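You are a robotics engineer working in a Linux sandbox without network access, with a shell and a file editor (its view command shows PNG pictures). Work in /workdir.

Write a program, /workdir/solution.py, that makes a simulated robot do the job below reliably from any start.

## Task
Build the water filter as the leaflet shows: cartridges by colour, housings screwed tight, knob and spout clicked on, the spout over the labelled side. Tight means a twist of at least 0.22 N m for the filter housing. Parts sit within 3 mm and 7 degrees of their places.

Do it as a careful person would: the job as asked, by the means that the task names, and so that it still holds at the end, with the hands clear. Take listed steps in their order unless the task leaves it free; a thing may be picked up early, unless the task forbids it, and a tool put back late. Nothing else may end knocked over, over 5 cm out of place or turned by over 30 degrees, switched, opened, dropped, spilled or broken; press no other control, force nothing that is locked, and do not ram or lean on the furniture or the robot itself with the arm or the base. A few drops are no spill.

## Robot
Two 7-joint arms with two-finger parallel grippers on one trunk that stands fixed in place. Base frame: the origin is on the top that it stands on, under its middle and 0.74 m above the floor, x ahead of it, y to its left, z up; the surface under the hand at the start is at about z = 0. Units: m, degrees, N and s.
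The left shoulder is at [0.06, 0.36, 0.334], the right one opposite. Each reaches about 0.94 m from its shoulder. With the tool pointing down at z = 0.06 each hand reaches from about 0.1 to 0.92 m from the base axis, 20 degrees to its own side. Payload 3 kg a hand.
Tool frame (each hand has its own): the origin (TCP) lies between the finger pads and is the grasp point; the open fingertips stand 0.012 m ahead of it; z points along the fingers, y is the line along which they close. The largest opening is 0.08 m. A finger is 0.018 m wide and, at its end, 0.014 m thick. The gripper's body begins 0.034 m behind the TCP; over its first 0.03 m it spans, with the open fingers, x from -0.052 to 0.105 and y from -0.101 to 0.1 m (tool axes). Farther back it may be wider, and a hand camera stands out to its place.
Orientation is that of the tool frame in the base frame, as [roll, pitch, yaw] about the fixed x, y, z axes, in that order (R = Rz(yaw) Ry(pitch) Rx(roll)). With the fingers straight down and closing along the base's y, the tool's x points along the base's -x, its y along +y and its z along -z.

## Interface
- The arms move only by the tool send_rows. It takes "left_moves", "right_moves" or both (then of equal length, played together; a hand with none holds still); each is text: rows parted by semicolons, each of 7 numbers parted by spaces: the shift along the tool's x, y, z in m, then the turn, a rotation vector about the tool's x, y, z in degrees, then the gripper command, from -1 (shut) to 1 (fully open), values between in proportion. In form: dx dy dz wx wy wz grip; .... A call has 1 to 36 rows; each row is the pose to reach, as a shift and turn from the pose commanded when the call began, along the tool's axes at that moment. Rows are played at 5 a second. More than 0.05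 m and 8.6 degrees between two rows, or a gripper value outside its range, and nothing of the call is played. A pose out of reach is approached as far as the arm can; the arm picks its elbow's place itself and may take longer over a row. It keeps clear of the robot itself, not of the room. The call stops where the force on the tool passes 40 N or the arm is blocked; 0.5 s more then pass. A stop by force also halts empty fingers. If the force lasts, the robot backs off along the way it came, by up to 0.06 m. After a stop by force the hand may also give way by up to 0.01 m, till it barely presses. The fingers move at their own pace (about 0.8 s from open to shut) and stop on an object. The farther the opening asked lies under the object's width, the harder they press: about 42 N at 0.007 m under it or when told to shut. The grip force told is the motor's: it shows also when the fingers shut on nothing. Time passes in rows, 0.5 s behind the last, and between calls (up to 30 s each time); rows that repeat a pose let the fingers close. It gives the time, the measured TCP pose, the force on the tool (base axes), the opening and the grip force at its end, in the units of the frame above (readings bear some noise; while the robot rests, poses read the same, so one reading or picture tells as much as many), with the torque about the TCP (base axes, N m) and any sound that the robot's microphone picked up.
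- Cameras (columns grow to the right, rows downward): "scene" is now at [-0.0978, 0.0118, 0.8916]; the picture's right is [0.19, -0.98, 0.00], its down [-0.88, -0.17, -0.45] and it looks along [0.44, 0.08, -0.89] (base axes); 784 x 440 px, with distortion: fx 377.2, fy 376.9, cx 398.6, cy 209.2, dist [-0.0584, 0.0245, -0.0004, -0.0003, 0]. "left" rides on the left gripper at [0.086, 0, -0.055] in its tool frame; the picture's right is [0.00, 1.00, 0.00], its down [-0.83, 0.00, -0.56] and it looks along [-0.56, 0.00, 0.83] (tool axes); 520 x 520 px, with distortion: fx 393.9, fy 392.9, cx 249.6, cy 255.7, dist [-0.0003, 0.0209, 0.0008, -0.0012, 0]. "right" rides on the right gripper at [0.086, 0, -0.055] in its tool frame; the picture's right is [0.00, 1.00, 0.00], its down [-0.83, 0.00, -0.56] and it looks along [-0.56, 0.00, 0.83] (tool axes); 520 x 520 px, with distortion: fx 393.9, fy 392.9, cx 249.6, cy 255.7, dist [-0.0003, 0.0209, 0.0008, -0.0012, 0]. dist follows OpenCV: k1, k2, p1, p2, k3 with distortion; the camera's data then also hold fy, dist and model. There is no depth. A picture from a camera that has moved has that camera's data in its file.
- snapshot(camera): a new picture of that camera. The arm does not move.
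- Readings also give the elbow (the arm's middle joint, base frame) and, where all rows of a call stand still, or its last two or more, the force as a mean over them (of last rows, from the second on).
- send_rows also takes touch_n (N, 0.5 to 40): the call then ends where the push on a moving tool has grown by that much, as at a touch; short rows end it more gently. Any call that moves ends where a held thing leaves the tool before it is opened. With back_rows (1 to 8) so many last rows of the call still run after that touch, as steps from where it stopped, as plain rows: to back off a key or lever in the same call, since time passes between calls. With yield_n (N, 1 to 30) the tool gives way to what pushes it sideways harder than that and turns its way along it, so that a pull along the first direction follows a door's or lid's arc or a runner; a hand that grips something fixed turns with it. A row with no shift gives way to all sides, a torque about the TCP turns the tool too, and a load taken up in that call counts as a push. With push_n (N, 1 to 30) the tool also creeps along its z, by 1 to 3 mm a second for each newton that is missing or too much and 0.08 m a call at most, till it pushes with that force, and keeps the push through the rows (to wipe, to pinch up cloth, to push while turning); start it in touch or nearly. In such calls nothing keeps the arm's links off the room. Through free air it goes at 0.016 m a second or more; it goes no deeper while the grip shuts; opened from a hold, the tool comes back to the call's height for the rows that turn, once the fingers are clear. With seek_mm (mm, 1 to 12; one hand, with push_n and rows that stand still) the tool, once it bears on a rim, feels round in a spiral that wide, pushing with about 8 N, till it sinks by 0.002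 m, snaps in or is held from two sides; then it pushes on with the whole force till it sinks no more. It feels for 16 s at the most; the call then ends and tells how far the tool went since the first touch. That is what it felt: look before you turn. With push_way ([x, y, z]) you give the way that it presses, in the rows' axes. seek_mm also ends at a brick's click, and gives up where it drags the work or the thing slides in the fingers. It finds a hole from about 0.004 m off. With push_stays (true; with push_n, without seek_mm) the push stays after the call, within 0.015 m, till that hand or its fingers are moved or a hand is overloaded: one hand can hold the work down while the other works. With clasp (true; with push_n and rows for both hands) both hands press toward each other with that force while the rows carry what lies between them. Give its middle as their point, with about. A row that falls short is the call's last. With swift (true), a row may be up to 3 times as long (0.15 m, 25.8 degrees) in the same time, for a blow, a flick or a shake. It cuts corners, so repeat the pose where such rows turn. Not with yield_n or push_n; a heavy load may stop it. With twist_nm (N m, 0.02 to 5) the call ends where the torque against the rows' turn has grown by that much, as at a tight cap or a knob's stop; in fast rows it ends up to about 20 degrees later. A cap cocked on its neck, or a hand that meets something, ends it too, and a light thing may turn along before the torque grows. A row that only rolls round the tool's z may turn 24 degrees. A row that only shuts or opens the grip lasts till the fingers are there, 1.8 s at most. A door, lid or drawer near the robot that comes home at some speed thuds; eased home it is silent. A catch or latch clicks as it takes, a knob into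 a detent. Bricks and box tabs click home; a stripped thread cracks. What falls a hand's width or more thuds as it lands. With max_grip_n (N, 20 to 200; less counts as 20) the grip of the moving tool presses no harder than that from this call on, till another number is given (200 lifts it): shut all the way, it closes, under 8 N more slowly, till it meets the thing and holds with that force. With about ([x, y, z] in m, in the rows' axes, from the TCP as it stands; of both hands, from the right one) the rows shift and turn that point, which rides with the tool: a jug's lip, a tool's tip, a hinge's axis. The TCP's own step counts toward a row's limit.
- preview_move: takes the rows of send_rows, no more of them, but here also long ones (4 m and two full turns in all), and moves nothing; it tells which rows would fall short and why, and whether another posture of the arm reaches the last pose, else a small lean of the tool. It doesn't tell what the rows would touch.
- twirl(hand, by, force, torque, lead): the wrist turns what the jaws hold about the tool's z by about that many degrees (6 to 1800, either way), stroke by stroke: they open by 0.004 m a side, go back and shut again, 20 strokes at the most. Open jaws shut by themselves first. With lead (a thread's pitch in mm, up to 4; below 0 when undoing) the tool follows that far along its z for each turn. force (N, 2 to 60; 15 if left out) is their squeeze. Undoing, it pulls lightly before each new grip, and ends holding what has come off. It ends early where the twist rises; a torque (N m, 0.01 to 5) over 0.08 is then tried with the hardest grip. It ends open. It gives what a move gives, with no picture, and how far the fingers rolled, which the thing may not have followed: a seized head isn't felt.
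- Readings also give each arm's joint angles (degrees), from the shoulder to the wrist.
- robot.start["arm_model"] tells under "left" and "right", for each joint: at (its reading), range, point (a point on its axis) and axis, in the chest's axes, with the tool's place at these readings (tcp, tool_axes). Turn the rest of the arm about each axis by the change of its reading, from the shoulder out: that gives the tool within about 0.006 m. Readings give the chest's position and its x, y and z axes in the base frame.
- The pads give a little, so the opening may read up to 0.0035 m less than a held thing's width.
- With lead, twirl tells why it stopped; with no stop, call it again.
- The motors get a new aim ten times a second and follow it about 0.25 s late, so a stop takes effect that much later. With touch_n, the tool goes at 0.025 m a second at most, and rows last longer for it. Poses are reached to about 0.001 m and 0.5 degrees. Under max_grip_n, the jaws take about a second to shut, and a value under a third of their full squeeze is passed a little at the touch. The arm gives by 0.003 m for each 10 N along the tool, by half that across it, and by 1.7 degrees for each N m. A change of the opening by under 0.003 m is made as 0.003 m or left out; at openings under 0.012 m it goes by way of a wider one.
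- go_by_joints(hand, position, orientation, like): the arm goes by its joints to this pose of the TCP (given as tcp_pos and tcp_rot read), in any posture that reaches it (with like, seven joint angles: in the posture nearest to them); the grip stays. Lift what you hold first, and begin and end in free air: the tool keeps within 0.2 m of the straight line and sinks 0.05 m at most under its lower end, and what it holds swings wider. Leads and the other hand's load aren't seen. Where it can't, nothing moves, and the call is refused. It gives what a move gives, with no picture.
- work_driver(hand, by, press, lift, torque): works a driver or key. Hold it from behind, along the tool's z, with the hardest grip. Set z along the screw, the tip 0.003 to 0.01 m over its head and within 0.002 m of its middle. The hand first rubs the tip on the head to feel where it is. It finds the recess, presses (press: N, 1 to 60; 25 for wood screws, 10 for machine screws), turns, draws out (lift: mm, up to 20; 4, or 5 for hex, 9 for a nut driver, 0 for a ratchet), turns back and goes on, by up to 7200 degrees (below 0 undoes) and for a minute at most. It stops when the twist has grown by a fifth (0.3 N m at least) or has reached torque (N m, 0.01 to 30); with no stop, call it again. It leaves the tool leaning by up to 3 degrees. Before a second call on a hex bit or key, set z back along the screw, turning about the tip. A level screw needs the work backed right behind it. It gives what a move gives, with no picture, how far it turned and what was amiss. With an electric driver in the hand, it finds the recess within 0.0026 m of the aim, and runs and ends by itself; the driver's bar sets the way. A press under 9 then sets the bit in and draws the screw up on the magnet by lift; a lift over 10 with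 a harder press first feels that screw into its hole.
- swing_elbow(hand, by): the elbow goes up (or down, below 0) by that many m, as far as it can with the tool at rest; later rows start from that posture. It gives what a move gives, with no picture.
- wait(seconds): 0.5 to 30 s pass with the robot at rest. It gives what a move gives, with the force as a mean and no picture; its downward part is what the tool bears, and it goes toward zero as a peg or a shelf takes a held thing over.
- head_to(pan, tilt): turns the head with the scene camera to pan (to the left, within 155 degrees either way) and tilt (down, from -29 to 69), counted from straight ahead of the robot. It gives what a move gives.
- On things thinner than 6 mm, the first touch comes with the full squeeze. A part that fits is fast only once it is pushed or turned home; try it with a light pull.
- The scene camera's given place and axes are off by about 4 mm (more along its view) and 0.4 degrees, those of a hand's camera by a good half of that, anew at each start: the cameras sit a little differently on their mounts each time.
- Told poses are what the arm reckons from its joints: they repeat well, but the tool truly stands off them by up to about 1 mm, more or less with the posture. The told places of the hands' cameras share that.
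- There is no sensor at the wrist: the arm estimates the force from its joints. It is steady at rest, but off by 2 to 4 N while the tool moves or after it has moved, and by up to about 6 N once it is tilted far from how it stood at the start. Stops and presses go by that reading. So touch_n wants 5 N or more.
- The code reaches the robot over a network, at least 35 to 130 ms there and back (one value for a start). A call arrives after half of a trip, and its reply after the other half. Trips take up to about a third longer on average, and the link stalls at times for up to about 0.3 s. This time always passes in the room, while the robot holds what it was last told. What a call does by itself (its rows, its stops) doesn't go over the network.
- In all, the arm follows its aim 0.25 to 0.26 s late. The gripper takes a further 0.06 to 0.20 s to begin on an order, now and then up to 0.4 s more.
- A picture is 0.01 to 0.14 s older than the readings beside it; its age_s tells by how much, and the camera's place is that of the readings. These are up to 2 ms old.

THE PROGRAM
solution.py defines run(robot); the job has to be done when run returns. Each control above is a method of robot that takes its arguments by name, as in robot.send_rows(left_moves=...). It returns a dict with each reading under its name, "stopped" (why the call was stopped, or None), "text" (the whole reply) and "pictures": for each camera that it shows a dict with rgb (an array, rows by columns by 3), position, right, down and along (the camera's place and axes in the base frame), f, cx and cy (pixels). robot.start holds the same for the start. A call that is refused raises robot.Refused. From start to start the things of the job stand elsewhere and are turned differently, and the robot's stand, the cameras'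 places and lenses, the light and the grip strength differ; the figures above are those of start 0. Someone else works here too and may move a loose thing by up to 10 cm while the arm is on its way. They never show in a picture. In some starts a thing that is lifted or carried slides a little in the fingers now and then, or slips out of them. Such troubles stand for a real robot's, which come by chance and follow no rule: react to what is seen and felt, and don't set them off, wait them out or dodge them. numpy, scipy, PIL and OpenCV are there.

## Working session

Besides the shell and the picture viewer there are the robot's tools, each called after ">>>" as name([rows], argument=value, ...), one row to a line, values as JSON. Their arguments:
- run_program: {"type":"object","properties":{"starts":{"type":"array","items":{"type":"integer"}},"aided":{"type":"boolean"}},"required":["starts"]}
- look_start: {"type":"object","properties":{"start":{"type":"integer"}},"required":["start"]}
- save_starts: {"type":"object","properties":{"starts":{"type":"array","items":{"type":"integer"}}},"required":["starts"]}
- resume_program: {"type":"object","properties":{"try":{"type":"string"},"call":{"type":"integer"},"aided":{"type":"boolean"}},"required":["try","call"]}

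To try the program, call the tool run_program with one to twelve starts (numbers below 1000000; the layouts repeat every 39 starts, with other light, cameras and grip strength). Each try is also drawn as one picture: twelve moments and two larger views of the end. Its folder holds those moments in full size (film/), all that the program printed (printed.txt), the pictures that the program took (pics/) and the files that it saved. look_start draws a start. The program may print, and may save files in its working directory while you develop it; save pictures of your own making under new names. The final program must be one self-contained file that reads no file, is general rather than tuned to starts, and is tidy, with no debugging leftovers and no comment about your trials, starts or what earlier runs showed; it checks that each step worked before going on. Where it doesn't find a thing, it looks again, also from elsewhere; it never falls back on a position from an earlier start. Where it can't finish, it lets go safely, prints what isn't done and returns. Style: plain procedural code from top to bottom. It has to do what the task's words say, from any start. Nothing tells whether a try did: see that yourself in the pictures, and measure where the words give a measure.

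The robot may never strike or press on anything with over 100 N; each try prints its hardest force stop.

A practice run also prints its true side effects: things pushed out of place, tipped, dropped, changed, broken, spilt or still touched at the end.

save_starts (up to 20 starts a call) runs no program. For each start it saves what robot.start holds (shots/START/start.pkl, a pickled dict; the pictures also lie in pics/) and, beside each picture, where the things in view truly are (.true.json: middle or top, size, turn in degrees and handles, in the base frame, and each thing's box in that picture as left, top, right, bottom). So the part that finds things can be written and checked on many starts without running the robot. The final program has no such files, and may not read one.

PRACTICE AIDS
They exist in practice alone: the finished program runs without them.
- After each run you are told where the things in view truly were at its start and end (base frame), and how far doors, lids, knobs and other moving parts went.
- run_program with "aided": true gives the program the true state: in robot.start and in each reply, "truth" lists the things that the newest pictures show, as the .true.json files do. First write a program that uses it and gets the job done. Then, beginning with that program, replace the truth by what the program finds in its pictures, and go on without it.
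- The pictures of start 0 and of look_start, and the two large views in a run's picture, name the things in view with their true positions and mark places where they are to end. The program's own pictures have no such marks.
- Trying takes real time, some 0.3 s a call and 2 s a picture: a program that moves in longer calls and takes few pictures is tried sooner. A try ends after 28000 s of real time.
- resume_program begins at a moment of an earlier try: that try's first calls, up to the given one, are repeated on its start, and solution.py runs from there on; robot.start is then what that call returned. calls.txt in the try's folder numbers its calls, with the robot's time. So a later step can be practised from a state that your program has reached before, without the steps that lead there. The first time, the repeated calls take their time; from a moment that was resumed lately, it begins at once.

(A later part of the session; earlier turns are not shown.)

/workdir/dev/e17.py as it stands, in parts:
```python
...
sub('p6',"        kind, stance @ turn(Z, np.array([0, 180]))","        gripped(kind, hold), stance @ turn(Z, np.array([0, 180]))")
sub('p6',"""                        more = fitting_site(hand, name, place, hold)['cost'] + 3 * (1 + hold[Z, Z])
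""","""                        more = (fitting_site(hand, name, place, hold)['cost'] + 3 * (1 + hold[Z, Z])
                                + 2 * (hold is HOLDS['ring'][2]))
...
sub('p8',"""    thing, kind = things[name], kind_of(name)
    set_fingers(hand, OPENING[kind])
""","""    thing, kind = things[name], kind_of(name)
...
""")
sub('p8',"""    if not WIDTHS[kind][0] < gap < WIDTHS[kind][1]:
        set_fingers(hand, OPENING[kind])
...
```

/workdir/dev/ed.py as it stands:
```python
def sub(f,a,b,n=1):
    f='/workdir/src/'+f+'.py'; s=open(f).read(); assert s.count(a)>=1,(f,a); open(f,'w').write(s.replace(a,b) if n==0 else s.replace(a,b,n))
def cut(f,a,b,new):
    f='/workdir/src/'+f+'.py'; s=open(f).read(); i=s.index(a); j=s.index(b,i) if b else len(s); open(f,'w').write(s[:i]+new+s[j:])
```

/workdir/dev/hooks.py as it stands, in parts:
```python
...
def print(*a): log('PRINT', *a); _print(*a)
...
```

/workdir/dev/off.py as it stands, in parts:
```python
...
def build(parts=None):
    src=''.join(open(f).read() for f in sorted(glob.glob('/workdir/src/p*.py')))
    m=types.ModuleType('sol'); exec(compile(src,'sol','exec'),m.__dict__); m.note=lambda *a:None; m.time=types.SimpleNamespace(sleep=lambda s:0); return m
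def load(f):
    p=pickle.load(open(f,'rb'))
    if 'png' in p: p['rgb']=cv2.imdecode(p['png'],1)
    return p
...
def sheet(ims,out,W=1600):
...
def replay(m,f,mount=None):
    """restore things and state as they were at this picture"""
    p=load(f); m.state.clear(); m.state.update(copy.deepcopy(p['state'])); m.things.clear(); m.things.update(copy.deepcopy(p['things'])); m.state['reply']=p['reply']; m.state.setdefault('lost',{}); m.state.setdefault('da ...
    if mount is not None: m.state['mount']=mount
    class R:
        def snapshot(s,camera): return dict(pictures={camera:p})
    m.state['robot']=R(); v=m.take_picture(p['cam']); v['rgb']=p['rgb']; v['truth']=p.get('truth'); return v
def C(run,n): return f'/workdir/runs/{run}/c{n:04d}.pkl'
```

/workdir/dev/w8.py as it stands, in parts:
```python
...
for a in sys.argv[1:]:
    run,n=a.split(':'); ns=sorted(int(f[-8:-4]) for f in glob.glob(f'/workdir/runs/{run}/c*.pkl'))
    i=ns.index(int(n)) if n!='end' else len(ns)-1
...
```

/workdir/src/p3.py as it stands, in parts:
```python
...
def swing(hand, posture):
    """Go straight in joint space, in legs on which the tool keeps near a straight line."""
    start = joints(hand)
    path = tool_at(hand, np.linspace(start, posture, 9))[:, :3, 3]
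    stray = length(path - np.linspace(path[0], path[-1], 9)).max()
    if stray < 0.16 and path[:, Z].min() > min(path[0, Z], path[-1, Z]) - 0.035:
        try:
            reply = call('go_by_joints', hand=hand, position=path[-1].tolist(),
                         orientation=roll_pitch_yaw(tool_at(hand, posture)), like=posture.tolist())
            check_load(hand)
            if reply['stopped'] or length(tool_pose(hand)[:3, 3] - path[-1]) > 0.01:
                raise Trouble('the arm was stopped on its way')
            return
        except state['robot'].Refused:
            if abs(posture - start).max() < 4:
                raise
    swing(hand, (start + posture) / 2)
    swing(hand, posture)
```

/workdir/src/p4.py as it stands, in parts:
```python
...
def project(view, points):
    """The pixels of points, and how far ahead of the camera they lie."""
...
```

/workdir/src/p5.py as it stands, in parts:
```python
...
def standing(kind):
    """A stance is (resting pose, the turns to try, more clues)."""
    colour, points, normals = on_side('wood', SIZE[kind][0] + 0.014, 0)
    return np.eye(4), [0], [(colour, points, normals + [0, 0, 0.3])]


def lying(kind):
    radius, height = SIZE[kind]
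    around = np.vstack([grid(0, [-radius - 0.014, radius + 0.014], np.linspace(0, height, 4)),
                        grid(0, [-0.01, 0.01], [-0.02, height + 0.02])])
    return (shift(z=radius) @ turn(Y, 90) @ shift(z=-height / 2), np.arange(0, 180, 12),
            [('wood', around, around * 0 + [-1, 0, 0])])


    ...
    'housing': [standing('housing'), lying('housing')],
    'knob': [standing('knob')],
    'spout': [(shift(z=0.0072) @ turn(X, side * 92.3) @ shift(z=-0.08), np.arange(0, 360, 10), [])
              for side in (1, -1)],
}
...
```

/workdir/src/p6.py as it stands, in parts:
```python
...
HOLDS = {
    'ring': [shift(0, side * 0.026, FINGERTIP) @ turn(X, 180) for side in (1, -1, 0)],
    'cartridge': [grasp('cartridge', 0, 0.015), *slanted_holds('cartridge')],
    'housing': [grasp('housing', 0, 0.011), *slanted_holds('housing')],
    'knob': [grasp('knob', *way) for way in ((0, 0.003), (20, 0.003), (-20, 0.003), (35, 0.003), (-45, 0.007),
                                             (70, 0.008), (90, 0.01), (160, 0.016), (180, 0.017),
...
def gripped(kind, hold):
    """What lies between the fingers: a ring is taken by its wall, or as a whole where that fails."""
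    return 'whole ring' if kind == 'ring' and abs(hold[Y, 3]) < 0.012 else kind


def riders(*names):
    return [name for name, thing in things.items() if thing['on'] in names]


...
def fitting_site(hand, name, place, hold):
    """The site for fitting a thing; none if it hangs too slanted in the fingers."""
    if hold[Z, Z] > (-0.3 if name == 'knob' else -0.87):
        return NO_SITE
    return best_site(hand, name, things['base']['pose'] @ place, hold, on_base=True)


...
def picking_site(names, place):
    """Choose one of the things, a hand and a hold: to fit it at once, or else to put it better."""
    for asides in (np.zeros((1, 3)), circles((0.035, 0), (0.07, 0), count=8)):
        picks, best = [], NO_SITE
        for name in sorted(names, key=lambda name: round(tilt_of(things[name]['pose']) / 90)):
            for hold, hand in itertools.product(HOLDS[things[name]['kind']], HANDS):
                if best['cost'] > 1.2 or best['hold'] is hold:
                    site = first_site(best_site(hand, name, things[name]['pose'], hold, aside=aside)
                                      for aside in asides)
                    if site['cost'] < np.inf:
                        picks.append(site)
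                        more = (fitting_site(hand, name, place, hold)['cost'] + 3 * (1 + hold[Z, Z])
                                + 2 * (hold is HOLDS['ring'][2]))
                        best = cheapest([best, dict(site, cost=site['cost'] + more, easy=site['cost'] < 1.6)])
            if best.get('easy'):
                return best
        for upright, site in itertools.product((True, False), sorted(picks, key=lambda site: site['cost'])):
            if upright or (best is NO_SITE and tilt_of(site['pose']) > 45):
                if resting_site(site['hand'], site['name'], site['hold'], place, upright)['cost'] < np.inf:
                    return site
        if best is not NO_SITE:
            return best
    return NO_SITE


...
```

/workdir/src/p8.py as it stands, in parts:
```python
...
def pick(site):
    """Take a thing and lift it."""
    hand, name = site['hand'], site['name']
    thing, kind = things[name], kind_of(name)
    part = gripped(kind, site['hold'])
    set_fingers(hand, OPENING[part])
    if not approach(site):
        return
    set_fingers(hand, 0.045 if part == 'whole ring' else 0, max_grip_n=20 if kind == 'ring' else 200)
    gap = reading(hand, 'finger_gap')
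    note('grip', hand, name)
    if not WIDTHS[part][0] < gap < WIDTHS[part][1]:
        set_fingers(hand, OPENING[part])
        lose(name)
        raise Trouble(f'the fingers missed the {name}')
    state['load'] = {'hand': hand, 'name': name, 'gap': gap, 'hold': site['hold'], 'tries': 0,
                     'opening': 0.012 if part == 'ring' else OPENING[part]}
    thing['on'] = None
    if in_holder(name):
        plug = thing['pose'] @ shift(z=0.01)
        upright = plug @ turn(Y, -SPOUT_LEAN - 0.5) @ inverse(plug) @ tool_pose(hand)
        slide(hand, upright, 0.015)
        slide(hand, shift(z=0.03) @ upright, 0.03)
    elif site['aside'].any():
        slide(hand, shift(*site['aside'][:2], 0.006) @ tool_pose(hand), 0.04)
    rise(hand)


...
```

```bash
cd /workdir; sed -n 44,96p runs/028_start81/log.txt | cut -c1-200; ls runs/028_start81 | head -40
```

```text
32 t70 fit spout | 0.46 err[-0.8 -1.7 -1.6] yaw -90.5/2.0 tilt 2.7/3
33 t75 SITE left ring 1 cost 0.39 lean 0   [0.4667 0.2017 0.02  ] [ 23. -10.  -2. 147.  -0.  43. -69.] 0.0 0.0
36 t80 fit ring 1 | 0.95 err[-0.7 0.6 -0.5] yaw -0.2/-88.0 tilt 0.0/0
39 t84 fit ring 1 | 0.95 err[-0.9 0.8 -0.5] yaw -0.2/-88.0 tilt 0.0/0
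41 t87 down [-0.1 0.4 3.0] z 0.0360 F [0.1, 1.9, 2.1] M [-0.16, 0.07, 0.16] gap 0.0721 0.0
43 t90 grip left ring 1 z 0.0326 F [-1.4, 2.5, 4.2] M [-0.15, -0.03, 0.05] gap 0.0445 0.4
44 t92 PRINT Trouble: the ring 1 left the fingers
49 t97 fit base | 0.76 err[-2.5 0.9 -32.0] yaw -67.4/-68.0 tilt 0.0/0
49 t97 fit leaflet | 0.79 ?
49 t97 fit housing 1 | 0.89 err[-1.6 0.1 0.5] yaw 98.9/99.0 tilt 90.0/90 | 0.63 err[-1.9 1.9 0.5] yaw -81.0/99.0 tilt 90.0/90
49 t97 fit housing 2 | 0.89 err[-2.3 0.2 0.5] yaw -123.1/-123.0 tilt 90.0/90 | 0.63 err[-3.4 -1.5 0.5] yaw 56.9/-123.0 tilt 90.0/90
49 t97 fit housing 3 | 0.84 err[-1.8 -0.1 0.5] yaw -23.4/-23.0 tilt 90.0/90 | 0.57 err[-1.9 0.1 0.5] yaw 156.2/-23.0 tilt 90.0/90
49 t97 fit blue cartridge | 0.71 err[-2.4 -0.3 0.0] yaw 0.0/-157.0 tilt 0.0/0
49 t97 fit black cartridge | 0.71 err[-1.9 0.9 0.0] yaw 0.0/-149.0 tilt 0.0/0
49 t97 fit beige cartridge | 0.61 err[-2.0 0.9 0.0] yaw 0.0/176.0 tilt 0.0/0
49 t97 fit knob | 0.59 err[-0.2 0.2 0.0] yaw 0.0/73.0 tilt 0.0/0
49 t97 fit board | 0.47 ?
49 t97 fit ring 2 | 0.82 err[-3.1 0.3 -0.5] yaw -0.7/-88.0 tilt 0.0/0
49 t97 fit ring 3 | 0.91 err[-3.2 0.3 -0.5] yaw -0.7/-88.0 tilt 0.0/0
49 t97 fit spout | 0.49 err[-0.6 -1.3 -1.5] yaw -90.3/2.0 tilt 2.5/3
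59 t115 fit base | 0.77 err[-2.4 1.1 -32.0] yaw -67.6/-68.0 tilt 0.0/0
59 t115 fit leaflet | 0.83 ?
59 t115 fit housing 1 | 0.79 err[-2.0 0.7 0.5] yaw 98.9/99.0 tilt 90.0/90 | 0.57 err[-1.7 -1.1 0.5] yaw -81.1/99.0 tilt 90.0/90
59 t115 fit housing 2 | 0.87 err[-2.7 0.5 0.5] yaw -123.0/-123.0 tilt 90.0/90 | 0.58 err[-3.8 -1.3 0.5] yaw 56.8/-123.0 tilt 90.0/90
59 t115 fit housing 3 | 0.77 err[-2.3 0.4 0.5] yaw -23.3/-23.0 tilt 90.0/90 | 0.56 err[-1.6 0.3 0.5] yaw 156.1/-23.0 tilt 90.0/90
59 t115 fit blue cartridge | 0.67 err[-2.0 -0.1 0.0] yaw 0.0/-157.0 tilt 0.0/0
59 t115 fit black cartridge | 0.72 err[-1.6 0.7 0.0] yaw 0.0/-149.0 tilt 0.0/0
59 t115 fit beige cartridge | 0.64 err[-1.8 0.4 0.0] yaw 0.0/176.0 tilt 0.0/0
59 t115 fit knob | 0.65 err[-0.7 0.1 0.0] yaw 0.0/73.0 tilt 0.0/0
59 t115 fit board | 0.57 ?
59 t115 fit ring 2 | 0.84 err[-2.0 0.3 -0.5] yaw -1.5/-88.0 tilt 0.0/0
59 t115 fit ring 3 | 0.82 err[-2.4 0.4 -0.5] yaw -1.5/-88.0 tilt 0.0/0
59 t115 fit spout | 0.51 err[-0.8 -1.1 -1.2] yaw -88.1/2.0 tilt 2.1/3
59 t115 find ring 1 0.75
59 t115 fit ring 1 | 0.92 err[-2.3 0.2 -0.5] yaw 0.0/-87.0 tilt 0.0/0 | 0.93 err[-2.2 0.1 -0.7] yaw -0.2/-87.0 tilt 1.9/0
59 t115 fit ring 1 | 0.92 err[-2.3 0.2 -0.5] yaw 0.0/-87.0 tilt 0.0/0
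59 t115 find ring 1 0.85
59 t115 find ring 1 0.85
59 t115 find ring 1 0.85
59 t115 fit ring 1 | 0.83 err[-2.3 0.3 -3.8] yaw -7.8/-87.0 tilt 6.3/0 | 0.89 err[-2.3 0.2 -2.1] yaw -7.5/-87.0 tilt 3.8/0
59 t115 fit ring 1 | 0.83 err[-2.3 0.3 -3.8] yaw -7.8/-87.0 tilt 6.3/0
59 t115 fit ring 1 | 0.47 err[-8.1 -5.1 23.8] yaw 41.8/-87.0 tilt 48.8/0 | 0.47 err[-9.1 -5.7 23.1] yaw 40.5/-87.0 tilt 52.8/0
59 t115 fit ring 1 | 0.47 err[-8.1 -5.1 23.8] yaw 41.8/-87.0 tilt 48.8/0
59 t115 fit ring 1 | 0.51 err[-4.8 -12.3 40.2] yaw 27.5/-87.0 tilt 46.7/0 | 0.49 err[-5.8 -12.9 40.1] yaw 20.7/-87.0 tilt 47.2/0
59 t115 fit ring 1 | 0.51 err[-4.8 -12.3 40.2] yaw 27.5/-87.0 tilt 46.7/0
59 t115 survey [] [('ring 1', [0.465, 0.202, 0.02], 0)]
60 t126 SITE right ring 1 cost 1.58 lean 0   [0.4647 0.2022 0.02  ] [ 56.  28.  -0.  95.   0.  57. -34.] 0.0 0.0
63 t132 fit ring 1 | 0.91 err[-0.4 -0.2 -0.5] yaw 0.0/-87.0 tilt 0.0/0 | 0.96 err[-0.5 -0.7 1.2] yaw 0.7/-87.0 tilt 1.0/0
63 t132 fit ring 1 | 0.91 err[-0.4 -0.2 -0.5] yaw 0.0/-87.0 tilt 0.0/0
66 t136 fit ring 1 | 0.79 err[-0.5 -0.7 -0.5] yaw 0.0/-87.0 tilt 0.0/0 | 0.84 err[-0.5 -0.8 -0.4] yaw 0.1/-87.0 tilt 0.5/0
66 t136 fit ring 1 | 0.79 err[-0.5 -0.7 -0.5] yaw 0.0/-87.0 tilt 0.0/0
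68 t139 down [-0.3 0.5 3.0] z 0.0360 F [1.2, -0.6, 0.4] M [-0.03, 0.18, 0.07] gap 0.0139 0.0
70 t142 grip right ring 1 z 0.0338 F [0.4, -0.6, -0.7] M [0.01, 0.15, 0.04] gap 0.0051 22.7
c0006.pkl
c0007.pkl
c0008.pkl
c0011.pkl
c0013.pkl
c0015.pkl
c0017.pkl
c0021.pkl
c0023.pkl
c0025.pkl
c0027.pkl
c0030.pkl
c0031.pkl
c0032.pkl
c0036.pkl
c0039.pkl
c0047.pkl
c0048.pkl
c0049.pkl
c0052.pkl
c0054.pkl
c0057.pkl
c0059.pkl
c0063.pkl
c0066.pkl
c0074.pkl
c0077.pkl
c0079.pkl
c0084.pkl
c0086.pkl
c0089.pkl
c0102.pkl
c0106.pkl
c0109.pkl
c0114.pkl
c0120.pkl
c0121.pkl
c0122.pkl
c0125.pkl
c0127.pkl
```

```bash
cd /workdir; cat dev/off.py; cat dev/t19.py
```

```text
import sys,pickle,glob,types,numpy as np,cv2
np.set_printoptions(precision=4,suppress=True,linewidth=220)
def build(parts=None):
    src=''.join(open(f).read() for f in sorted(glob.glob('/workdir/src/p*.py')))
    m=types.ModuleType('sol'); exec(compile(src,'sol','exec'),m.__dict__); m.note=lambda *a:None; m.time=types.SimpleNamespace(sleep=lambda s:0); return m
def load(f):
    p=pickle.load(open(f,'rb'))
    if 'png' in p: p['rgb']=cv2.imdecode(p['png'],1)
    return p
def reset(m):
    m.state.clear(); m.things.clear(); m.state.update(wood={},mount={},random=np.random.default_rng(0),load=None,lost={})
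def view(m,p,cam=None):
    cam=cam or p.get('cam','right')
    class R:
        def snapshot(s,camera): return dict(p.get('reply',{}),pictures={camera:p})
    m.state['robot']=R()
    if 'reply' not in p:
        old=m.robot_solids
        if 'tool' in p:
            T=np.eye(4); T[:3,3],T[:3,:3]=p['tool']; m.robot_solids=lambda c:m.placed(T,m.fingers(p['gap']))
        else: m.robot_solids=lambda c:[]
        m.state['wood'].setdefault(cam,np.array([.55,.05,4.6]))
        v=m.take_picture(cam); m.robot_solids=old
    else: m.state['reply']=p['reply']; v=m.take_picture(cam)
    v['rgb']=p['rgb']; v['truth']=p.get('truth'); return v
def overlay(m,v,items,sc=2,crop=True,hiding=[]):
    im=cv2.resize(v['rgb'][:,:,::-1],None,fx=sc,fy=sc,interpolation=cv2.INTER_CUBIC); U=[]
    for kind,T in items:
        P,N=m.outline_points(v,kind,T,hiding); uv=(m.project(v,m.apply(T,P))+.5)*sc-.5; U.append(uv)
        for q in uv: cv2.circle(im,(int(round(q[0])),int(round(q[1]))),1 if sc>2 else 0,(0,255,0),-1)
    U=np.vstack(U)
    if crop and len(U):
        a=(U.min(0)-25).clip(0).astype(int); b=(U.max(0)+25).astype(int); im=im[a[1]:b[1],a[0]:b[0]]
    return im
def sheet(ims,out,W=1600):
    rows=[];cur=[];w=0
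    for i in ims:
        if w+i.shape[1]>W and cur: rows.append(cur);cur=[];w=0
        cur.append(i[:,:W]);w+=i.shape[1]
    rows.append(cur); R=[]
    for r in rows:
        H=max(i.shape[0] for i in r); x=np.hstack([cv2.copyMakeBorder(i,0,H-i.shape[0],0,0,0) for i in r]); R.append(cv2.copyMakeBorder(x,0,0,0,max(0,W-x.shape[1]),0)[:,:W])
    cv2.imwrite(out,np.vstack(R))
import copy,json
def replay(m,f,mount=None):
    """restore things and state as they were at this picture"""
    p=load(f); m.state.clear(); m.state.update(copy.deepcopy(p['state'])); m.things.clear(); m.things.update(copy.deepcopy(p['things'])); m.state['reply']=p['reply']; m.state.setdefault('lost',{}); m.state.setdefault('daring',0)
    if mount is not None: m.state['mount']=mount
    class R:
        def snapshot(s,camera): return dict(pictures={camera:p})
    m.state['robot']=R(); v=m.take_picture(p['cam']); v['rgb']=p['rgb']; v['truth']=p.get('truth'); return v
def C(run,n): return f'/workdir/runs/{run}/c{n:04d}.pkl'
"""Monte-Carlo of drop outcomes: t19.py kind n [seed]"""
import sys; sys.path.insert(0,'dev')
from t15 import *
kind=sys.argv[1]; N=int(sys.argv[2]); first=int(sys.argv[3]) if len(sys.argv)>3 else 0
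def case(i):
    R=np.random.default_rng(i); setup(i%39,0); k=R.integers(3); B=m.things['base']['pose']
    order=[(f'ring {j+1}',S(m.NECKS[j],0,.037)) for j in range(3)]+[(c+' cartridge',S(x,0,.037)) for c,x in zip(m.COLOURS,m.NECKS)]+[(f'housing {j+1}',S(m.NECKS[j],0,.042)) for j in range(3)]+[('knob',S(m.STEM,0,.045)),('spout',S(m.SOCKET,0,.042)@turn(2,-90))]
    at={'ring':k,'cartridge':3+k,'housing':6+k,'knob':9,'spout':10}[kind]
    for n,p in order[:at]: m.things[n].update(pose=B@p,on='base')
    name,place=order[at]; a=m.middle_of(name); b=(B@place)[:3,3]; solids=m.surroundings(name)[1:]+m.STAND+[m.rod(0.06,(0,0.3),0.06,y) for y in (-.36,.36)]
    gap=lambda P: m.distance(m.apply(P,m.SKINS[kind]),solids).min()
    while True:
        c=a+(b-a)*R.random()+R.normal(0,0.04,3); yaw=R.uniform(0,360)
        st={'ring':np.eye(4),'knob':np.eye(4),'spout':m.STANCES['spout'][R.integers(2)][0]}.get(kind)
        P=S(*c[:2])@turn(2,yaw)@(st if st is not None else m.lying(kind)[0])
        if gap(P)>0.0005: break
    if st is None:
        d=turn(2,yaw)[:3,1]*0.002
        for _ in range(int(R.exponential(50))):
            if gap(S(*d)@P)<0.0005 or not(0.0<P[0,3] and m.state['table'][1]+.05<P[1,3]<m.state['table'][2]-.05): break
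            P=S(*d)@P
    m.things[name].update(pose=P,on=None); m.state['lost'][name]=P[:2,3]
    near=min(m.all_but(name),key=lambda o:m.distance(m.apply(P,m.SKINS[kind]),m.solids_of([o])).min())
    return name,place,near,gap(P)
def draw(name):
    im=np.full((330,420,3),255,np.uint8); px=lambda p:np.c_[210-p[:,1]*350,290-p[:,0]*350].astype(int)
    for o,t in m.things.items():
        for q in px(m.skin(m.solids_of([o]),0.006)): cv2.circle(im,tuple(map(int,q)),1,(0,0,255) if o==name else (200,200,200) if o=='leaflet' else (0,150,200) if t['kind'] in('board','base') else (90,90,90),-1)
    for y in (-.36,.36): cv2.circle(im,tuple(map(int,px(np.array([[0.06,y]]))[0])),21,(0,0,0),1)
    cv2.circle(im,(210,290),17,(0,0,0),1); return im
def chain(name,place):
    out=''; names=[n for n in m.things if m.kind_of(n)==kind and m.things[n]['on']!='base'] if kind=='housing' else [name]
    for k in range(7):
        s=m.picking_site(names,place)
        if s is m.NO_SITE and kind=='cartridge':
            for c,x in zip(m.COLOURS,m.NECKS):
                n=c+' cartridge'
                if n!=name and m.things[n]['on']!='base' and m.picking_site([n],S(x,0,.037)) is not m.NO_SITE: m.things[n].update(pose=m.things['base']['pose']@S(x,0,.037),on='base'); out+='L'
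            s=m.picking_site(names,place)
        if s is m.NO_SITE:
            s=m.shoving_site(names,place) if kind!='spout' else s
            if s is m.NO_SITE: return False,out+'!'
            m.things[s['name']]['pose']=s['shoved']; out+='S'; continue
        n,h,hold=s['name'],s['hand'],s['hold']; out+=h[0]+str([x is hold for x in m.HOLDS[kind]].index(True))
        if m.fitting_site(h,n,place,hold) is not m.NO_SITE:
            if n==name: return True,out
            m.things[n].update(pose=m.things['base']['pose']@place,on='base'); names.remove(n); place=S(0.085)@place
            if place[0,3]>0.04: return True,out
            continue
        s=m.first_site(m.resting_site(h,n,hold,place,u) for u in (True,False))
        if s is m.NO_SITE: return False,out+'?'
        m.things[n]['pose']=s['pose']@turn(1,3*('holder' in s)); out+='>' if m.tilt_of(s['pose'])<1 else '_'
    return False,out
if __name__=='__main__':
    bad=[]; ims=[]; t0=time.time(); L=[]
    for i in (range(first,first+N) if N else map(int,sys.argv[3:])):
        name,place,near,g=case(i); im=draw(name); ok,out=chain(name,place)
        if not ok: bad.append(f'{i}:{out}'); cv2.putText(im,f'{i} {out}',(5,15),0,.5,(0,0,0)); ims.append(im)
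        elif len(out)>7 or 'S' in out: L.append(f'{i}:{out}')
    print(kind,len(bad),'of',N,' '.join(bad),'t',round(time.time()-t0),'| ok:',' '.join(L))
    if ims: sheet(ims[:16],f'/tmp/{kind}.png',1680)
```

```bash
cd /workdir; cp -r src src_bak4; grep -n "whole\|\['ring'\]\[2\]\|gripped" src/*.py; grep -n -E "knob|PRINT|GAVE" runs/028_start82/log.txt | awk -F: '$1>228' | cut -c1-250 | head -70
```

```text
src/p6.py:29:OPENING = {'nothing': 0, 'ring': 0.014, 'whole ring': 0.072, 'cartridge': 0.053, 'housing': 0.071, 'knob': 0.042, 'spout': 0.028}
src/p6.py:46:def gripped(kind, hold):
src/p6.py:47:    """What lies between the fingers: a ring is taken by its wall, or as a whole where that fails."""
src/p6.py:48:    return 'whole ring' if kind == 'ring' and abs(hold[Y, 3]) < 0.012 else kind
src/p6.py:185:    room = gripper_room(gripped(kind, hold), tools, [*rises[[0, 1, 2, 4, 6]], *way_out[:len(way_out) * aside.any()]],
src/p6.py:228:        gripped(kind, hold), stance @ turn(Z, np.array([0, 180])) @ inverse(hold), [[0.4, 0, 0]], table, table).max() > 0]
src/p6.py:264:                                + 2 * (hold is HOLDS['ring'][2]))
src/p8.py:6:WIDTHS = {'ring': (0.003, 0.008), 'whole ring': (0.02, 0.06), 'cartridge': (0.032, 0.04), 'housing': (0.048, 0.06),
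src/p8.py:84:    part = gripped(kind, site['hold'])
src/p8.py:88:    set_fingers(hand, 0.045 if part == 'whole ring' else 0, max_grip_n=20 if kind == 'ring' else 200)
240:198 t387 fit knob | 0.62 err[-0.1 -2.5 0.0] yaw 0.0/-27.0 tilt 0.0/0
262:199 t414 SITE left knob cost 0.65 SHOVE aside[-58.0 33.5 0.0] daring [0.5089 0.1565 0.    ] [ 18.   3.   6. 143. -28.  18.  49.] 0.0 0.0
263:205 t423 fit knob | 0.70 err[0.5 0.6 0.0] yaw 0.0/-27.0 tilt 0.0/0
296:228 t458 find knob 0.96
297:228 t458 fit knob | 0.61 err[0.4 -2.1 0.0] yaw 0.0/-20.0 tilt 0.0/0 | 0.65 err[0.6 -1.9 -1.6] yaw -0.2/-20.0 tilt 2.4/0
298:228 t458 fit knob | 0.53 err[0.5 -1.4 0.0] yaw 0.0/-20.0 tilt 180.0/0 | 0.87 err[0.6 -1.8 -5.6] yaw 10.7/-20.0 tilt 178.6/0
299:228 t458 fit knob | 0.61 err[0.4 -2.1 0.0] yaw 0.0/-20.0 tilt 0.0/0 | 0.87 err[0.6 -1.8 -1.6] yaw 10.7/-20.0 tilt 178.6/0
300:228 t458 find knob 0.95
301:228 t458 find knob 0.93
302:228 t458 find knob 0.94
303:228 t458 fit knob | 0.55 err[0.7 -1.7 -1.6] yaw 164.3/-20.0 tilt 110.8/0 | 0.60 err[0.2 -1.1 -3.4] yaw 164.3/-20.0 tilt 107.5/0
304:228 t458 fit knob | 0.49 err[1.0 -1.7 -1.6] yaw -15.8/-20.0 tilt 69.2/0 | 0.53 err[1.2 -1.5 -1.6] yaw -14.8/-20.0 tilt 72.6/0
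305:228 t458 fit knob | 0.55 err[0.7 -1.7 -1.6] yaw 164.3/-20.0 tilt 110.8/0 | 0.49 err[1.0 -1.7 -1.6] yaw -15.8/-20.0 tilt 69.2/0
306:228 t458 fit knob | 0.50 err[-0.4 -1.2 -0.7] yaw -172.6/-20.0 tilt 104.1/0 | 0.56 err[-0.4 -1.4 -4.2] yaw -173.2/-20.0 tilt 104.3/0
307:228 t458 fit knob | 0.48 err[1.6 -1.1 -0.7] yaw 7.3/-20.0 tilt 75.9/0 | 0.51 err[1.6 -1.1 -0.6] yaw 7.6/-20.0 tilt 72.8/0
308:228 t458 fit knob | 0.50 err[-0.4 -1.2 -0.7] yaw -172.6/-20.0 tilt 104.1/0 | 0.48 err[1.6 -1.1 -0.7] yaw 7.3/-20.0 tilt 75.9/0
309:228 t458 fit knob | 0.49 err[-0.4 -1.8 -0.4] yaw -175.8/-20.0 tilt 104.4/0 | 0.53 err[-0.5 -0.9 -3.0] yaw -177.2/-20.0 tilt 103.5/0
310:228 t458 fit knob | 0.47 err[1.6 -1.1 -0.4] yaw 4.1/-20.0 tilt 75.6/0 | 0.48 err[1.4 -1.2 -0.1] yaw 2.5/-20.0 tilt 72.4/0
311:228 t458 fit knob | 0.49 err[-0.4 -1.8 -0.4] yaw -175.8/-20.0 tilt 104.4/0 | 0.47 err[1.6 -1.1 -0.4] yaw 4.1/-20.0 tilt 75.6/0
312:228 t458 survey [] [('housing 3', [0.283, -0.429, 0.028], 90), ('beige cartridge', [0.068, 0.113, 0.017], 90), ('knob', [0.454, 0.169, 0.0], 0)]
313:228 t458 SHOVED knob aside [-58.0 33.5 0.0] axis [0. 0. 1.] miss [-2.5 -17.5 0.0] axis now [0. 0. 1.]
314:229 t469 SITE left knob cost 0.43 lean 0   [0.4544 0.1689 0.    ] [ 26. -10.   0. 146.   0.  44. -34.] 0.0 0.0
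315:232 t475 fit knob | 0.55 err[2.0 0.4 0.0] yaw 0.0/-20.0 tilt 0.0/0 | 0.53 err[2.3 -0.0 -0.8] yaw 0.7/-20.0 tilt 3.8/0
316:232 t475 fit knob | 0.78 err[1.4 1.4 0.0] yaw 0.0/-20.0 tilt 180.0/0 | 0.86 err[2.0 0.8 -2.7] yaw 12.6/-20.0 tilt 178.8/0
317:232 t475 fit knob | 0.55 err[2.0 0.4 0.0] yaw 0.0/-20.0 tilt 0.0/0 | 0.78 err[1.4 1.4 0.0] yaw 0.0/-20.0 tilt 180.0/0
318:235 t479 fit knob | 0.61 err[1.7 1.1 0.0] yaw 0.0/-20.0 tilt 0.0/0 | 0.63 err[1.9 0.7 -0.4] yaw 0.6/-20.0 tilt 0.7/0
319:235 t479 fit knob | 0.36 err[0.9 3.5 0.0] yaw 0.0/-20.0 tilt 180.0/0 | 0.66 err[1.7 1.2 -3.0] yaw 45.9/-20.0 tilt 179.1/0
320:235 t479 fit knob | 0.61 err[1.7 1.1 0.0] yaw 0.0/-20.0 tilt 0.0/0 | 0.66 err[1.7 1.2 -1.0] yaw 45.9/-20.0 tilt 179.1/0
322:239 t485 grip left knob z 0.0171 F [-1.2, -0.4, -1.6] M [-0.05, -0.19, -0.01] gap 0.0266 44.1
323:240 t488 SITE left knob cost 0.40 lean 0   [0.5  0.31 0.  ] [  6.  -9.   1. 146.   0.  44. -39.] 0.0 0.0
355:259 t523 find knob 0.89
356:259 t523 fit knob | 0.60 err[3.4 0.2 -4.0] yaw 0.0/122.0 tilt 0.0/90 | 0.62 err[3.1 0.1 -3.7] yaw 0.2/122.0 tilt 2.5/90
357:259 t523 fit knob | 0.69 err[3.6 -1.1 -4.0] yaw 0.0/122.0 tilt 180.0/90 | 0.71 err[3.6 -0.7 -4.8] yaw 75.5/122.0 tilt 179.2/90
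358:259 t523 fit knob | 0.60 err[3.4 0.2 -4.0] yaw 0.0/122.0 tilt 0.0/90 | 0.69 err[3.6 -1.1 -4.0] yaw 0.0/122.0 tilt 180.0/90
359:259 t523 find knob 0.12
360:259 t523 find knob 0.12
361:259 t523 find knob 0.12
362:259 t523 survey [] [('housing 3', [0.283, -0.429, 0.028], 90), ('beige cartridge', [0.068, 0.113, 0.017], 90), ('knob', [0.438, 0.526, 0.0], 0)]
363:260 t544 SITE left knob cost 0.70 lean 0   [0.4384 0.5262 0.    ] [-26. -14.   3. 151.   1.  44.  36.] 0.0 0.0
364:263 t549 fit knob | 0.33 err[1.8 1.1 -4.0] yaw 0.0/122.0 tilt 0.0/90 | 0.36 err[1.4 1.4 -2.3] yaw 1.0/122.0 tilt 5.3/90
365:263 t549 fit knob | 0.35 err[3.2 0.5 -4.0] yaw 0.0/122.0 tilt 180.0/90 | 0.46 err[1.1 0.3 -5.7] yaw 52.5/122.0 tilt 173.7/90
366:263 t549 fit knob | 0.33 err[1.8 1.1 -4.0] yaw 0.0/122.0 tilt 0.0/90 | 0.46 err[1.1 0.3 -4.7] yaw 52.5/122.0 tilt 173.7/90
367:263 t549 PRINT Trouble: the knob is not where it was
398:278 t574 find knob 0.89
399:278 t574 fit knob | 0.56 err[3.5 0.3 -4.0] yaw 0.0/122.0 tilt 0.0/90 | 0.60 err[3.3 -0.2 -3.5] yaw 0.0/122.0 tilt 2.5/90
400:278 t574 fit knob | 0.68 err[4.2 -0.9 -4.0] yaw 0.0/122.0 tilt 180.0/90 | 0.69 err[4.4 -0.6 -4.8] yaw 121.1/122.0 tilt 179.8/90
401:278 t574 fit knob | 0.56 err[3.5 0.3 -4.0] yaw 0.0/122.0 tilt 0.0/90 | 0.68 err[4.2 -0.9 -4.0] yaw 0.0/122.0 tilt 180.0/90
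402:278 t574 find knob 0.95
403:278 t574 find knob 0.94
404:278 t574 find knob 0.94
405:278 t574 fit knob | 0.49 err[2.9 -1.5 1.1] yaw -138.2/122.0 tilt 49.1/90 | 0.54 err[3.0 -0.9 -1.1] yaw -139.3/122.0 tilt 49.6/90
406:278 t574 fit knob | 0.66 err[2.4 -1.7 1.1] yaw 41.8/122.0 tilt 130.9/90 | 0.67 err[2.9 -1.1 -0.4] yaw 41.8/122.0 tilt 131.0/90
407:278 t574 fit knob | 0.49 err[2.9 -1.5 1.1] yaw -138.2/122.0 tilt 49.1/90 | 0.66 err[2.4 -1.7 1.1] yaw 41.8/122.0 tilt 130.9/90
408:278 t574 fit knob | 0.53 err[2.8 -1.6 -0.3] yaw -121.0/122.0 tilt 27.7/90 | 0.50 err[3.3 -1.4 -0.9] yaw -121.0/122.0 tilt 26.9/90
409:278 t574 fit knob | 0.72 err[1.9 -1.6 -0.3] yaw 58.9/122.0 tilt 152.3/90 | 0.76 err[2.4 -1.3 -1.4] yaw 58.7/122.0 tilt 153.5/90
410:278 t574 fit knob | 0.53 err[2.8 -1.6 -0.3] yaw -121.0/122.0 tilt 27.7/90 | 0.72 err[1.9 -1.6 -0.3] yaw 58.9/122.0 tilt 152.3/90
411:278 t574 fit knob | 0.52 err[2.5 -2.1 -0.2] yaw -121.0/122.0 tilt 32.9/90 | 0.54 err[3.3 -2.0 -0.6] yaw -120.9/122.0 tilt 32.7/90
412:278 t574 fit knob | 0.66 err[2.6 -1.1 -0.2] yaw 59.0/122.0 tilt 147.1/90 | 0.72 err[3.1 -0.7 -1.4] yaw 55.9/122.0 tilt 147.3/90
413:278 t574 fit knob | 0.52 err[2.5 -2.1 -0.2] yaw -121.0/122.0 tilt 32.9/90 | 0.66 err[2.6 -1.1 -0.2] yaw 59.0/122.0 tilt 147.1/90
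414:278 t574 survey [] [('housing 3', [0.284, -0.429, 0.028], 90), ('beige cartridge', [0.069, 0.113, 0.017], 90), ('knob', [0.439, 0.526, 0.0], 0)]
415:279 t586 SITE left knob cost 0.93 lean 0   [0.4385 0.5263 0.    ] [-22. -14.  -2. 151.  -1.  44.  52.] 0.0 0.0
416:282 t592 fit knob | 0.32 err[0.9 1.6 -4.0] yaw 0.0/122.0 tilt 0.0/90 | 0.37 err[2.0 2.2 -4.2] yaw -0.0/122.0 tilt 7.7/90
417:282 t592 fit knob | 0.34 err[3.4 0.1 -4.0] yaw 0.0/122.0 tilt 180.0/90 | 0.36 err[1.0 0.2 -4.9] yaw 63.9/122.0 tilt 176.3/90
418:282 t592 fit knob | 0.32 err[0.9 1.6 -4.0] yaw 0.0/122.0 tilt 0.0/90 | 0.34 err[3.4 0.1 -4.0] yaw 0.0/122.0 tilt 180.0/90
419:282 t592 PRINT Trouble: the knob is not where it was
450:297 t614 find knob 0.89
451:297 t614 fit knob | 0.56 err[4.1 0.1 -4.0] yaw 0.0/122.0 tilt 0.0/90 | 0.57 err[4.0 -0.2 -3.5] yaw -0.0/122.0 tilt 2.8/90
452:297 t614 fit knob | 0.69 err[4.2 -1.0 -4.0] yaw 0.0/122.0 tilt 180.0/90 | 0.68 err[4.6 -0.9 -4.9] yaw 62.6/122.0 tilt 179.6/90
453:297 t614 fit knob | 0.56 err[4.1 0.1 -4.0] yaw 0.0/122.0 tilt 0.0/90 | 0.69 err[4.2 -1.0 -4.0] yaw 0.0/122.0 tilt 180.0/90
454:297 t614 find knob 0.95
```

```bash
cd /workdir; cat dev/w7.py; python3 - <<'E'
import sys; sys.path.insert(0,'dev')
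from ed import *
sub('p5',"'knob': [standing('knob')],","'knob': [standing('knob'), lying('knob')],")
sub('p6',"for side in (1, -1, 0)],","for side in (1, -1)],")
sub('p6',"'whole ring': 0.072, ","")
cut('p6',"def gripped(kind, hold):","def riders(","")
sub('p6',"gripped(kind, hold)","kind",0)
sub('p6',"""                        more = (fitting_site(hand, name, place, hold)['cost'] + 3 * (1 + hold[Z, Z])
                                + 2 * (hold is HOLDS['ring'][2]))
""","""                        more = fitting_site(hand, name, place, hold)['cost'] + 3 * (1 + hold[Z, Z])
""")
sub('p8',"'whole ring': (0.02, 0.06), ","")
sub('p8',"    part = gripped(kind, site['hold'])\n","")
sub('p8',"0.045 if part == 'whole ring' else 0","0")
sub('p8',"OPENING[part]","OPENING[kind]",0)
sub('p8',"WIDTHS[part]","WIDTHS[kind]",0)
sub('p8',"if part == 'ring'","if kind == 'ring'")
E
grep -n "part\]\|gripped\|def riders" src/*.py; cat dev/ed.py
```

```text
"""replay every 7-view survey of the given runs: w7.py pattern [regex]"""
import sys,re,time,os; sys.path.insert(0,'/workdir/dev')
from off import *
m=build(); KEY={'ring':'sealing ring','housing':'housing','knob':'knob','spout':'spout','beige cartridge':'sediment','black cartridge':'carbon','blue cartridge':'mineral'}
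only=sys.argv[2] if len(sys.argv)>2 else ''; verbose=len(sys.argv)>3
for run in sorted(glob.glob('/workdir/runs/'+sys.argv[1])):
    ns=sorted(int(f[-8:-4]) for f in glob.glob(run+'/c*.pkl')); seen=set()
    for l in open(run+'/log.txt'):
        r=re.match(r'(\d+) t\d+ survey',l)
        if not r: continue
        i=ns.index(int(r[1])); fs=[f'{run}/c{n:04d}.pkl' for n in ns[i-6:i+1]]
        V=[replay(m,f) for f in fs]; names=[n for n in m.state['lost'] if n not in m.things]
        if not names: continue
        name=names[0]; tag=f'{run[-11:]} {r[1]} {name}'
        if not re.search(only,tag): continue
        T=[t for v in V for t in v['truth'] or [] if KEY.get(name,KEY.get(m.kind_of(name))) in t['name'] and all(np.linalg.norm(m.middle_of(o)-t['centre'])>0.012 for o in m.things if m.kind_of(o)==m.kind_of(name))]
        t=T[0] if T else None
        if t and (name,*np.round(t['centre'],2)) in seen: continue
        if t: seen.add((name,*np.round(t['centre'],2)))
        if isinstance(m.state['lost'],set): m.state['lost']={n:(np.array(t['centre'][:2]) if t else np.zeros(2))+0.04 for n in m.state['lost']}
        L=[]; m.note=lambda w,*a: L.append(w[:3]+':'+'/'.join(['%.2f'%f[2] for f in a[1]] if w=='fit' else ['%.2f'%a[1]])) if a[0]==name else None
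        t0=time.time(); m.check_all(V); m.find_all(V)
        if name in m.things:
            P=m.things[name]['pose']; c=m.middle_of(name) if name!='spout' else (P@m.shift(0.033,0,0.0825))[:3,3]
            place={'ring':m.shift(m.NECKS[2],0,.037),'cartridge':m.shift(m.NECKS[2],0,.037),'housing':m.shift(m.NECKS[2],0,.042),'knob':m.shift(m.STEM,0,.045),'spout':m.shift(m.SOCKET,0,.042)@m.turn(2,-90)}[m.kind_of(name)]
            t1=time.time(); s=m.picking_site([name],place); m.state['daring']=1; s=m.picking_site([name],place) if s is m.NO_SITE else s; s=m.shoving_site([name],place) if s is m.NO_SITE else s
            plan='NO PICK' if s is m.NO_SITE else 'SHOVE %s'%s['aside'] if s['hold'] is None else '%s hold %d cost %.1f%s'%(s['hand'],[h is s['hold'] for h in m.HOLDS[m.kind_of(name)]].index(True),s['cost'],' aside'*bool(s['aside'].any()))
            print(tag,'at',t and t['centre'],'err',t and ((c-t['centre'])*1000).round(1),'tilt %.0f/%s'%(m.tilt_of(P),t and t['tilt']),'t%.0f+%.0f'%(t1-t0,time.time()-t1),plan,' '.join(L[-14:]) if verbose else '',flush=True)
        else: print(tag,'NOT FOUND',t,L,flush=True)
import resource; print('peak MB',resource.getrusage(resource.RUSAGE_SELF).ru_maxrss//1024)
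src/p5.py:24:    return clues[0][0], *(np.vstack([clue[part] for clue in clues]) for part in (1, 2))
src/p6.py:46:def riders(*names):
def sub(f,a,b,n=1):
    f='/workdir/src/'+f+'.py'; s=open(f).read(); assert s.count(a)>=1,(f,a); open(f,'w').write(s.replace(a,b) if n==0 else s.replace(a,b,n))
def cut(f,a,b,new):
    f='/workdir/src/'+f+'.py'; s=open(f).read(); i=s.index(a); j=s.index(b,i) if b else len(s); open(f,'w').write(s[:i]+new+s[j:])
```

```bash
cd /workdir; export OMP_NUM_THREADS=1; (python3 dev/w7.py '02[4-8]_start*' knob v | cut -c1-330) & (DARE=1 python3 dev/t19.py ring 100 | cut -c1-600); wait
```

```text
ring 2 of 100 10:! 32:! t 42 | ok: 
027_start67 506 knob at [0.428, 0.281, 0.01] err [-0.1 -0.8  1. ] tilt 89/0 t5+0 left hold 6 cost 1.2 fit:0.44/0.61 fit:0.62/0.61 fin:0.93 fin:0.89 fin:0.91 fit:0.52/0.58 fit:0.55/0.64 fit:0.52/0.55 fit:0.50/0.59 fit:0.44/0.60 fit:0.50/0.60 fit:0.57/0.57 fit:0.55/0.58 fit:0.57/0.55
027_start74 577 knob at [0.394, -0.089, 0.01] err [-0.7 -1.8  1.6] tilt 93/0 t8+9 SHOVE [0.0051 0.0969 0.    ] fit:0.38/0.48 fit:0.47/0.48 fin:0.97 fin:0.96 fin:0.95 fit:0.53/0.60 fit:0.53/0.73 fit:0.53/0.73 fit:0.49/0.53 fit:0.45/0.48 fit:0.49/0.45 fit:0.44/0.57 fit:0.46/0.49 fit:0.57/0.46
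028_start80 236 knob at [0.434, 0.23, 0.01] err [-0.1  0.7  4. ] tilt 90/0 t8+4 SHOVE [0.0369 0.0028 0.    ] fit:0.50/0.53 fit:0.53/0.50 fin:0.97 fin:0.95 fin:0.95 fit:0.54/0.55 fit:0.60/0.66 fit:0.54/0.60 fit:0.52/0.50 fit:0.59/0.58 fit:0.52/0.59 fit:0.58/0.59 fit:0.60/0.58 fit:0.58/0.60
028_start81 227 knob at [0.482, 0.398, 0.01] err [-1.  -4.1  4. ] tilt 90/0 t8+0 left hold 6 cost 0.6 fit:0.56/0.60 fit:0.61/0.56 fin:0.92 fin:0.91 fin:0.92 fit:0.56/0.55 fit:0.55/0.60 fit:0.56/0.55 fit:0.54/0.59 fit:0.60/0.70 fit:0.54/0.60 fit:0.58/0.60 fit:0.58/0.73 fit:0.58/0.73
028_start81 258 knob at [0.551, 0.224, 0.01] err [-3.5 -1.6  2.1] tilt 87/0 t12+5 SHOVE [0.006  0.1869 0.    ] fit:0.49/0.60 fit:0.56/0.60 fin:0.93 fin:0.93 fin:0.93 fit:0.56/0.52 fit:0.36/0.46 fit:0.56/0.36 fit:0.52/0.37 fit:0.35/0.40 fit:0.52/0.35 fit:0.51/0.49 fit:0.44/0.46 fit:0.51/0.44
028_start82 228 knob at [0.454, 0.171, 0.01] err [ 0.4 -2.1  0. ] tilt 0/0 t8+0 left hold 0 cost 0.7 fit:0.51/0.87 fit:0.61/0.87 fin:0.95 fin:0.94 fin:0.94 fit:0.55/0.55 fit:0.54/0.53 fit:0.55/0.54 fit:0.56/0.58 fit:0.52/0.51 fit:0.56/0.52 fit:0.50/0.56 fit:0.53/0.53 fit:0.50/0.53
028_start82 259 knob at [0.435, 0.526, 0.014] err [ 2.6 -2.3  0. ] tilt 90/90 t13+1 left hold 5 cost 1.0 fin:0.91 fit:0.69/0.72 fit:0.59/0.60 fit:0.69/0.59 fin:0.12 fin:0.12 fin:0.12
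028_start84 231 knob at [0.345, 0.226, 0.01] err [-0.9 -0.2  1.6] tilt 88/0 t9+0 right hold 6 cost 1.2 fit:0.46/0.64 fit:0.54/0.64 fin:0.95 fin:0.92 fin:0.95 fit:0.57/0.65 fit:0.61/0.80 fit:0.57/0.80 fit:0.51/0.57 fit:0.55/0.50 fit:0.51/0.55 fit:0.60/0.65 fit:0.58/0.77 fit:0.60/0.77
028_start84 262 knob at [0.387, 0.062, 0.014] err [-0.7  2.  -0.3] tilt 90/89 t8+6 SHOVE [0.0301 0.0215 0.    ] fit:0.60/0.77 fit:0.71/0.77 fin:0.92 fin:0.92 fin:0.91 fit:0.52/0.53 fit:0.48/0.54 fit:0.52/0.48 fit:0.74/0.76 fit:0.79/0.80 fit:0.74/0.79 fit:0.42/0.57 fit:0.46/0.61 fit:0.57/0.61
028_start84 292 knob at [0.405, 0.072, 0.014] err [-0.9  2.3  0. ] tilt 90/89 t11+0 left hold 6 cost 0.6 fit:0.78/0.76 fit:0.70/0.78 fin:0.94 fin:0.94 fin:0.94 fit:0.51/0.51 fit:0.47/0.49 fit:0.51/0.47 fit:0.62/0.70 fit:0.71/0.75 fit:0.62/0.71 fit:0.55/0.69 fit:0.66/0.74 fit:0.69/0.66
028_start84 328 knob at [0.521, 0.384, 0.014] err [-1.3  0.2  0. ] tilt 90/89 t11+1 left hold 5 cost 1.0 fit:0.54/0.53 fit:0.48/0.54 fin:0.95 fin:0.93 fin:0.92 fit:0.50/0.51 fit:0.64/0.67 fit:0.50/0.64 fit:0.52/0.52 fit:0.62/0.64 fit:0.52/0.62 fit:0.48/0.51 fit:0.62/0.60 fit:0.48/0.62
028_start86 212 knob at [0.332, 0.395, 0.01] err [-0.6 -2.1  0. ] tilt 0/0 t11+0 left hold 1 cost 0.9 fit:0.62/0.89 fit:0.65/0.89 fin:0.97 fin:0.92 fin:0.94 fit:0.62/0.65 fit:0.61/0.78 fit:0.62/0.78 fit:0.58/0.68 fit:0.50/0.53 fit:0.58/0.50 fit:0.62/0.60 fit:0.61/0.62 fit:0.62/0.61
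028_start86 249 knob at [0.312, 0.447, 0.014] err [ 0.5 -2.9  0. ] tilt 90/90 t20+1 right hold 5 cost 1.4 fin:0.97 fit:0.82/0.88 fit:0.77/0.87 fit:0.82/0.77 fin:0.33 fin:0.32 fin:0.12
028_start86 312 knob at [0.283, 0.564, 0.014] err [ 0.  -1.3  0. ] tilt 90/89 t8+0 left hold 5 cost 3.7 fit:0.75/0.74 fit:0.80/0.75 fin:0.97 fin:0.97 fin:0.97 fit:0.52/0.55 fit:0.51/0.54 fit:0.52/0.51 fit:0.53/0.55 fit:0.52/0.60 fit:0.53/0.52 fit:0.52/0.53 fit:0.51/0.58 fit:0.52/0.51
028_start86 378 knob at [0.28, 0.571, 0.014] err [-0.2 -0.3 -1.1] tilt 90/89 t8+0 left hold 5 cost 4.3 fit:0.63/0.67 fit:0.79/0.63 fin:0.97 fin:0.97 fin:0.97 fit:0.51/0.54 fit:0.49/0.53 fit:0.51/0.49 fit:0.46/0.50 fit:0.52/0.53 fit:0.46/0.52 fit:0.47/0.48 fit:0.51/0.55 fit:0.47/0.51
028_start87 227 knob at [0.532, 0.295, 0.01] err [-5.2 -3.7  4. ] tilt 90/0 t9+3 SHOVE [-0.0399  0.0884  0.    ] fit:0.45/0.47 fit:0.63/0.45 fin:0.92 fin:0.92 fin:0.92 fit:0.49/0.48 fit:0.60/0.61 fit:0.49/0.60 fit:0.32/0.29 fit:0.32/0.30 fit:0.32/0.32 fit:0.30/0.30 fit:0.22/0.24 fit:0.30/0.22
peak MB 429
```

```bash
cd /workdir; cat > /tmp/k1.py <<'E'
import sys; sys.path.insert(0,'/workdir/dev')
from off import *
m=build(); ims=[]
for run,ns in (('028_start82',[232,235,263,282]),('028_start86',None),('028_start84',None)):
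    fs=[C(run,n) for n in ns] if ns else sorted(glob.glob(f'/workdir/runs/{run}/c*.pkl'))
    k=0
    for f in fs:
        p=load(f)
        t=[t for t in p['truth'] or [] if t['name']=='knob' or 'knob' in t['name']]
        if not t or p['cam']=='scene': continue
        t=t[0]; d=np.linalg.norm(np.array(t['centre'])-p['position'])
        if d>0.27 or t['centre'][2]>0.02: continue
        v=replay(m,f); q=m.project(v,np.array([t['centre']]))[0].astype(int); r=int(0.028*394/d)
        if q.min()<r or q.max()>520-r: continue
        im=cv2.resize(p['rgb'][q[1]-r:q[1]+r,q[0]-r:q[0]+r,::-1],(320,320),interpolation=cv2.INTER_CUBIC)
        cv2.putText(im,f"{run[-2:]} {f[-8:-4]} d{d:.2f} t{t['tilt']}",(4,14),0,.5,(0,0,255)); ims.append(im); k+=1
        if k>=6: break
print(t); sheet(ims,'/tmp/k.png',1600)
E
python3 /tmp/k1.py
```

```text
{'name': 'valve knob', 'centre': [0.387, 0.062, 0.014], 'size': [0.028, 0.028, 0.02], 'yaw': 134.0, 'tilt': 89, 'foot_top_z': [-0.006, 0.033]}
```

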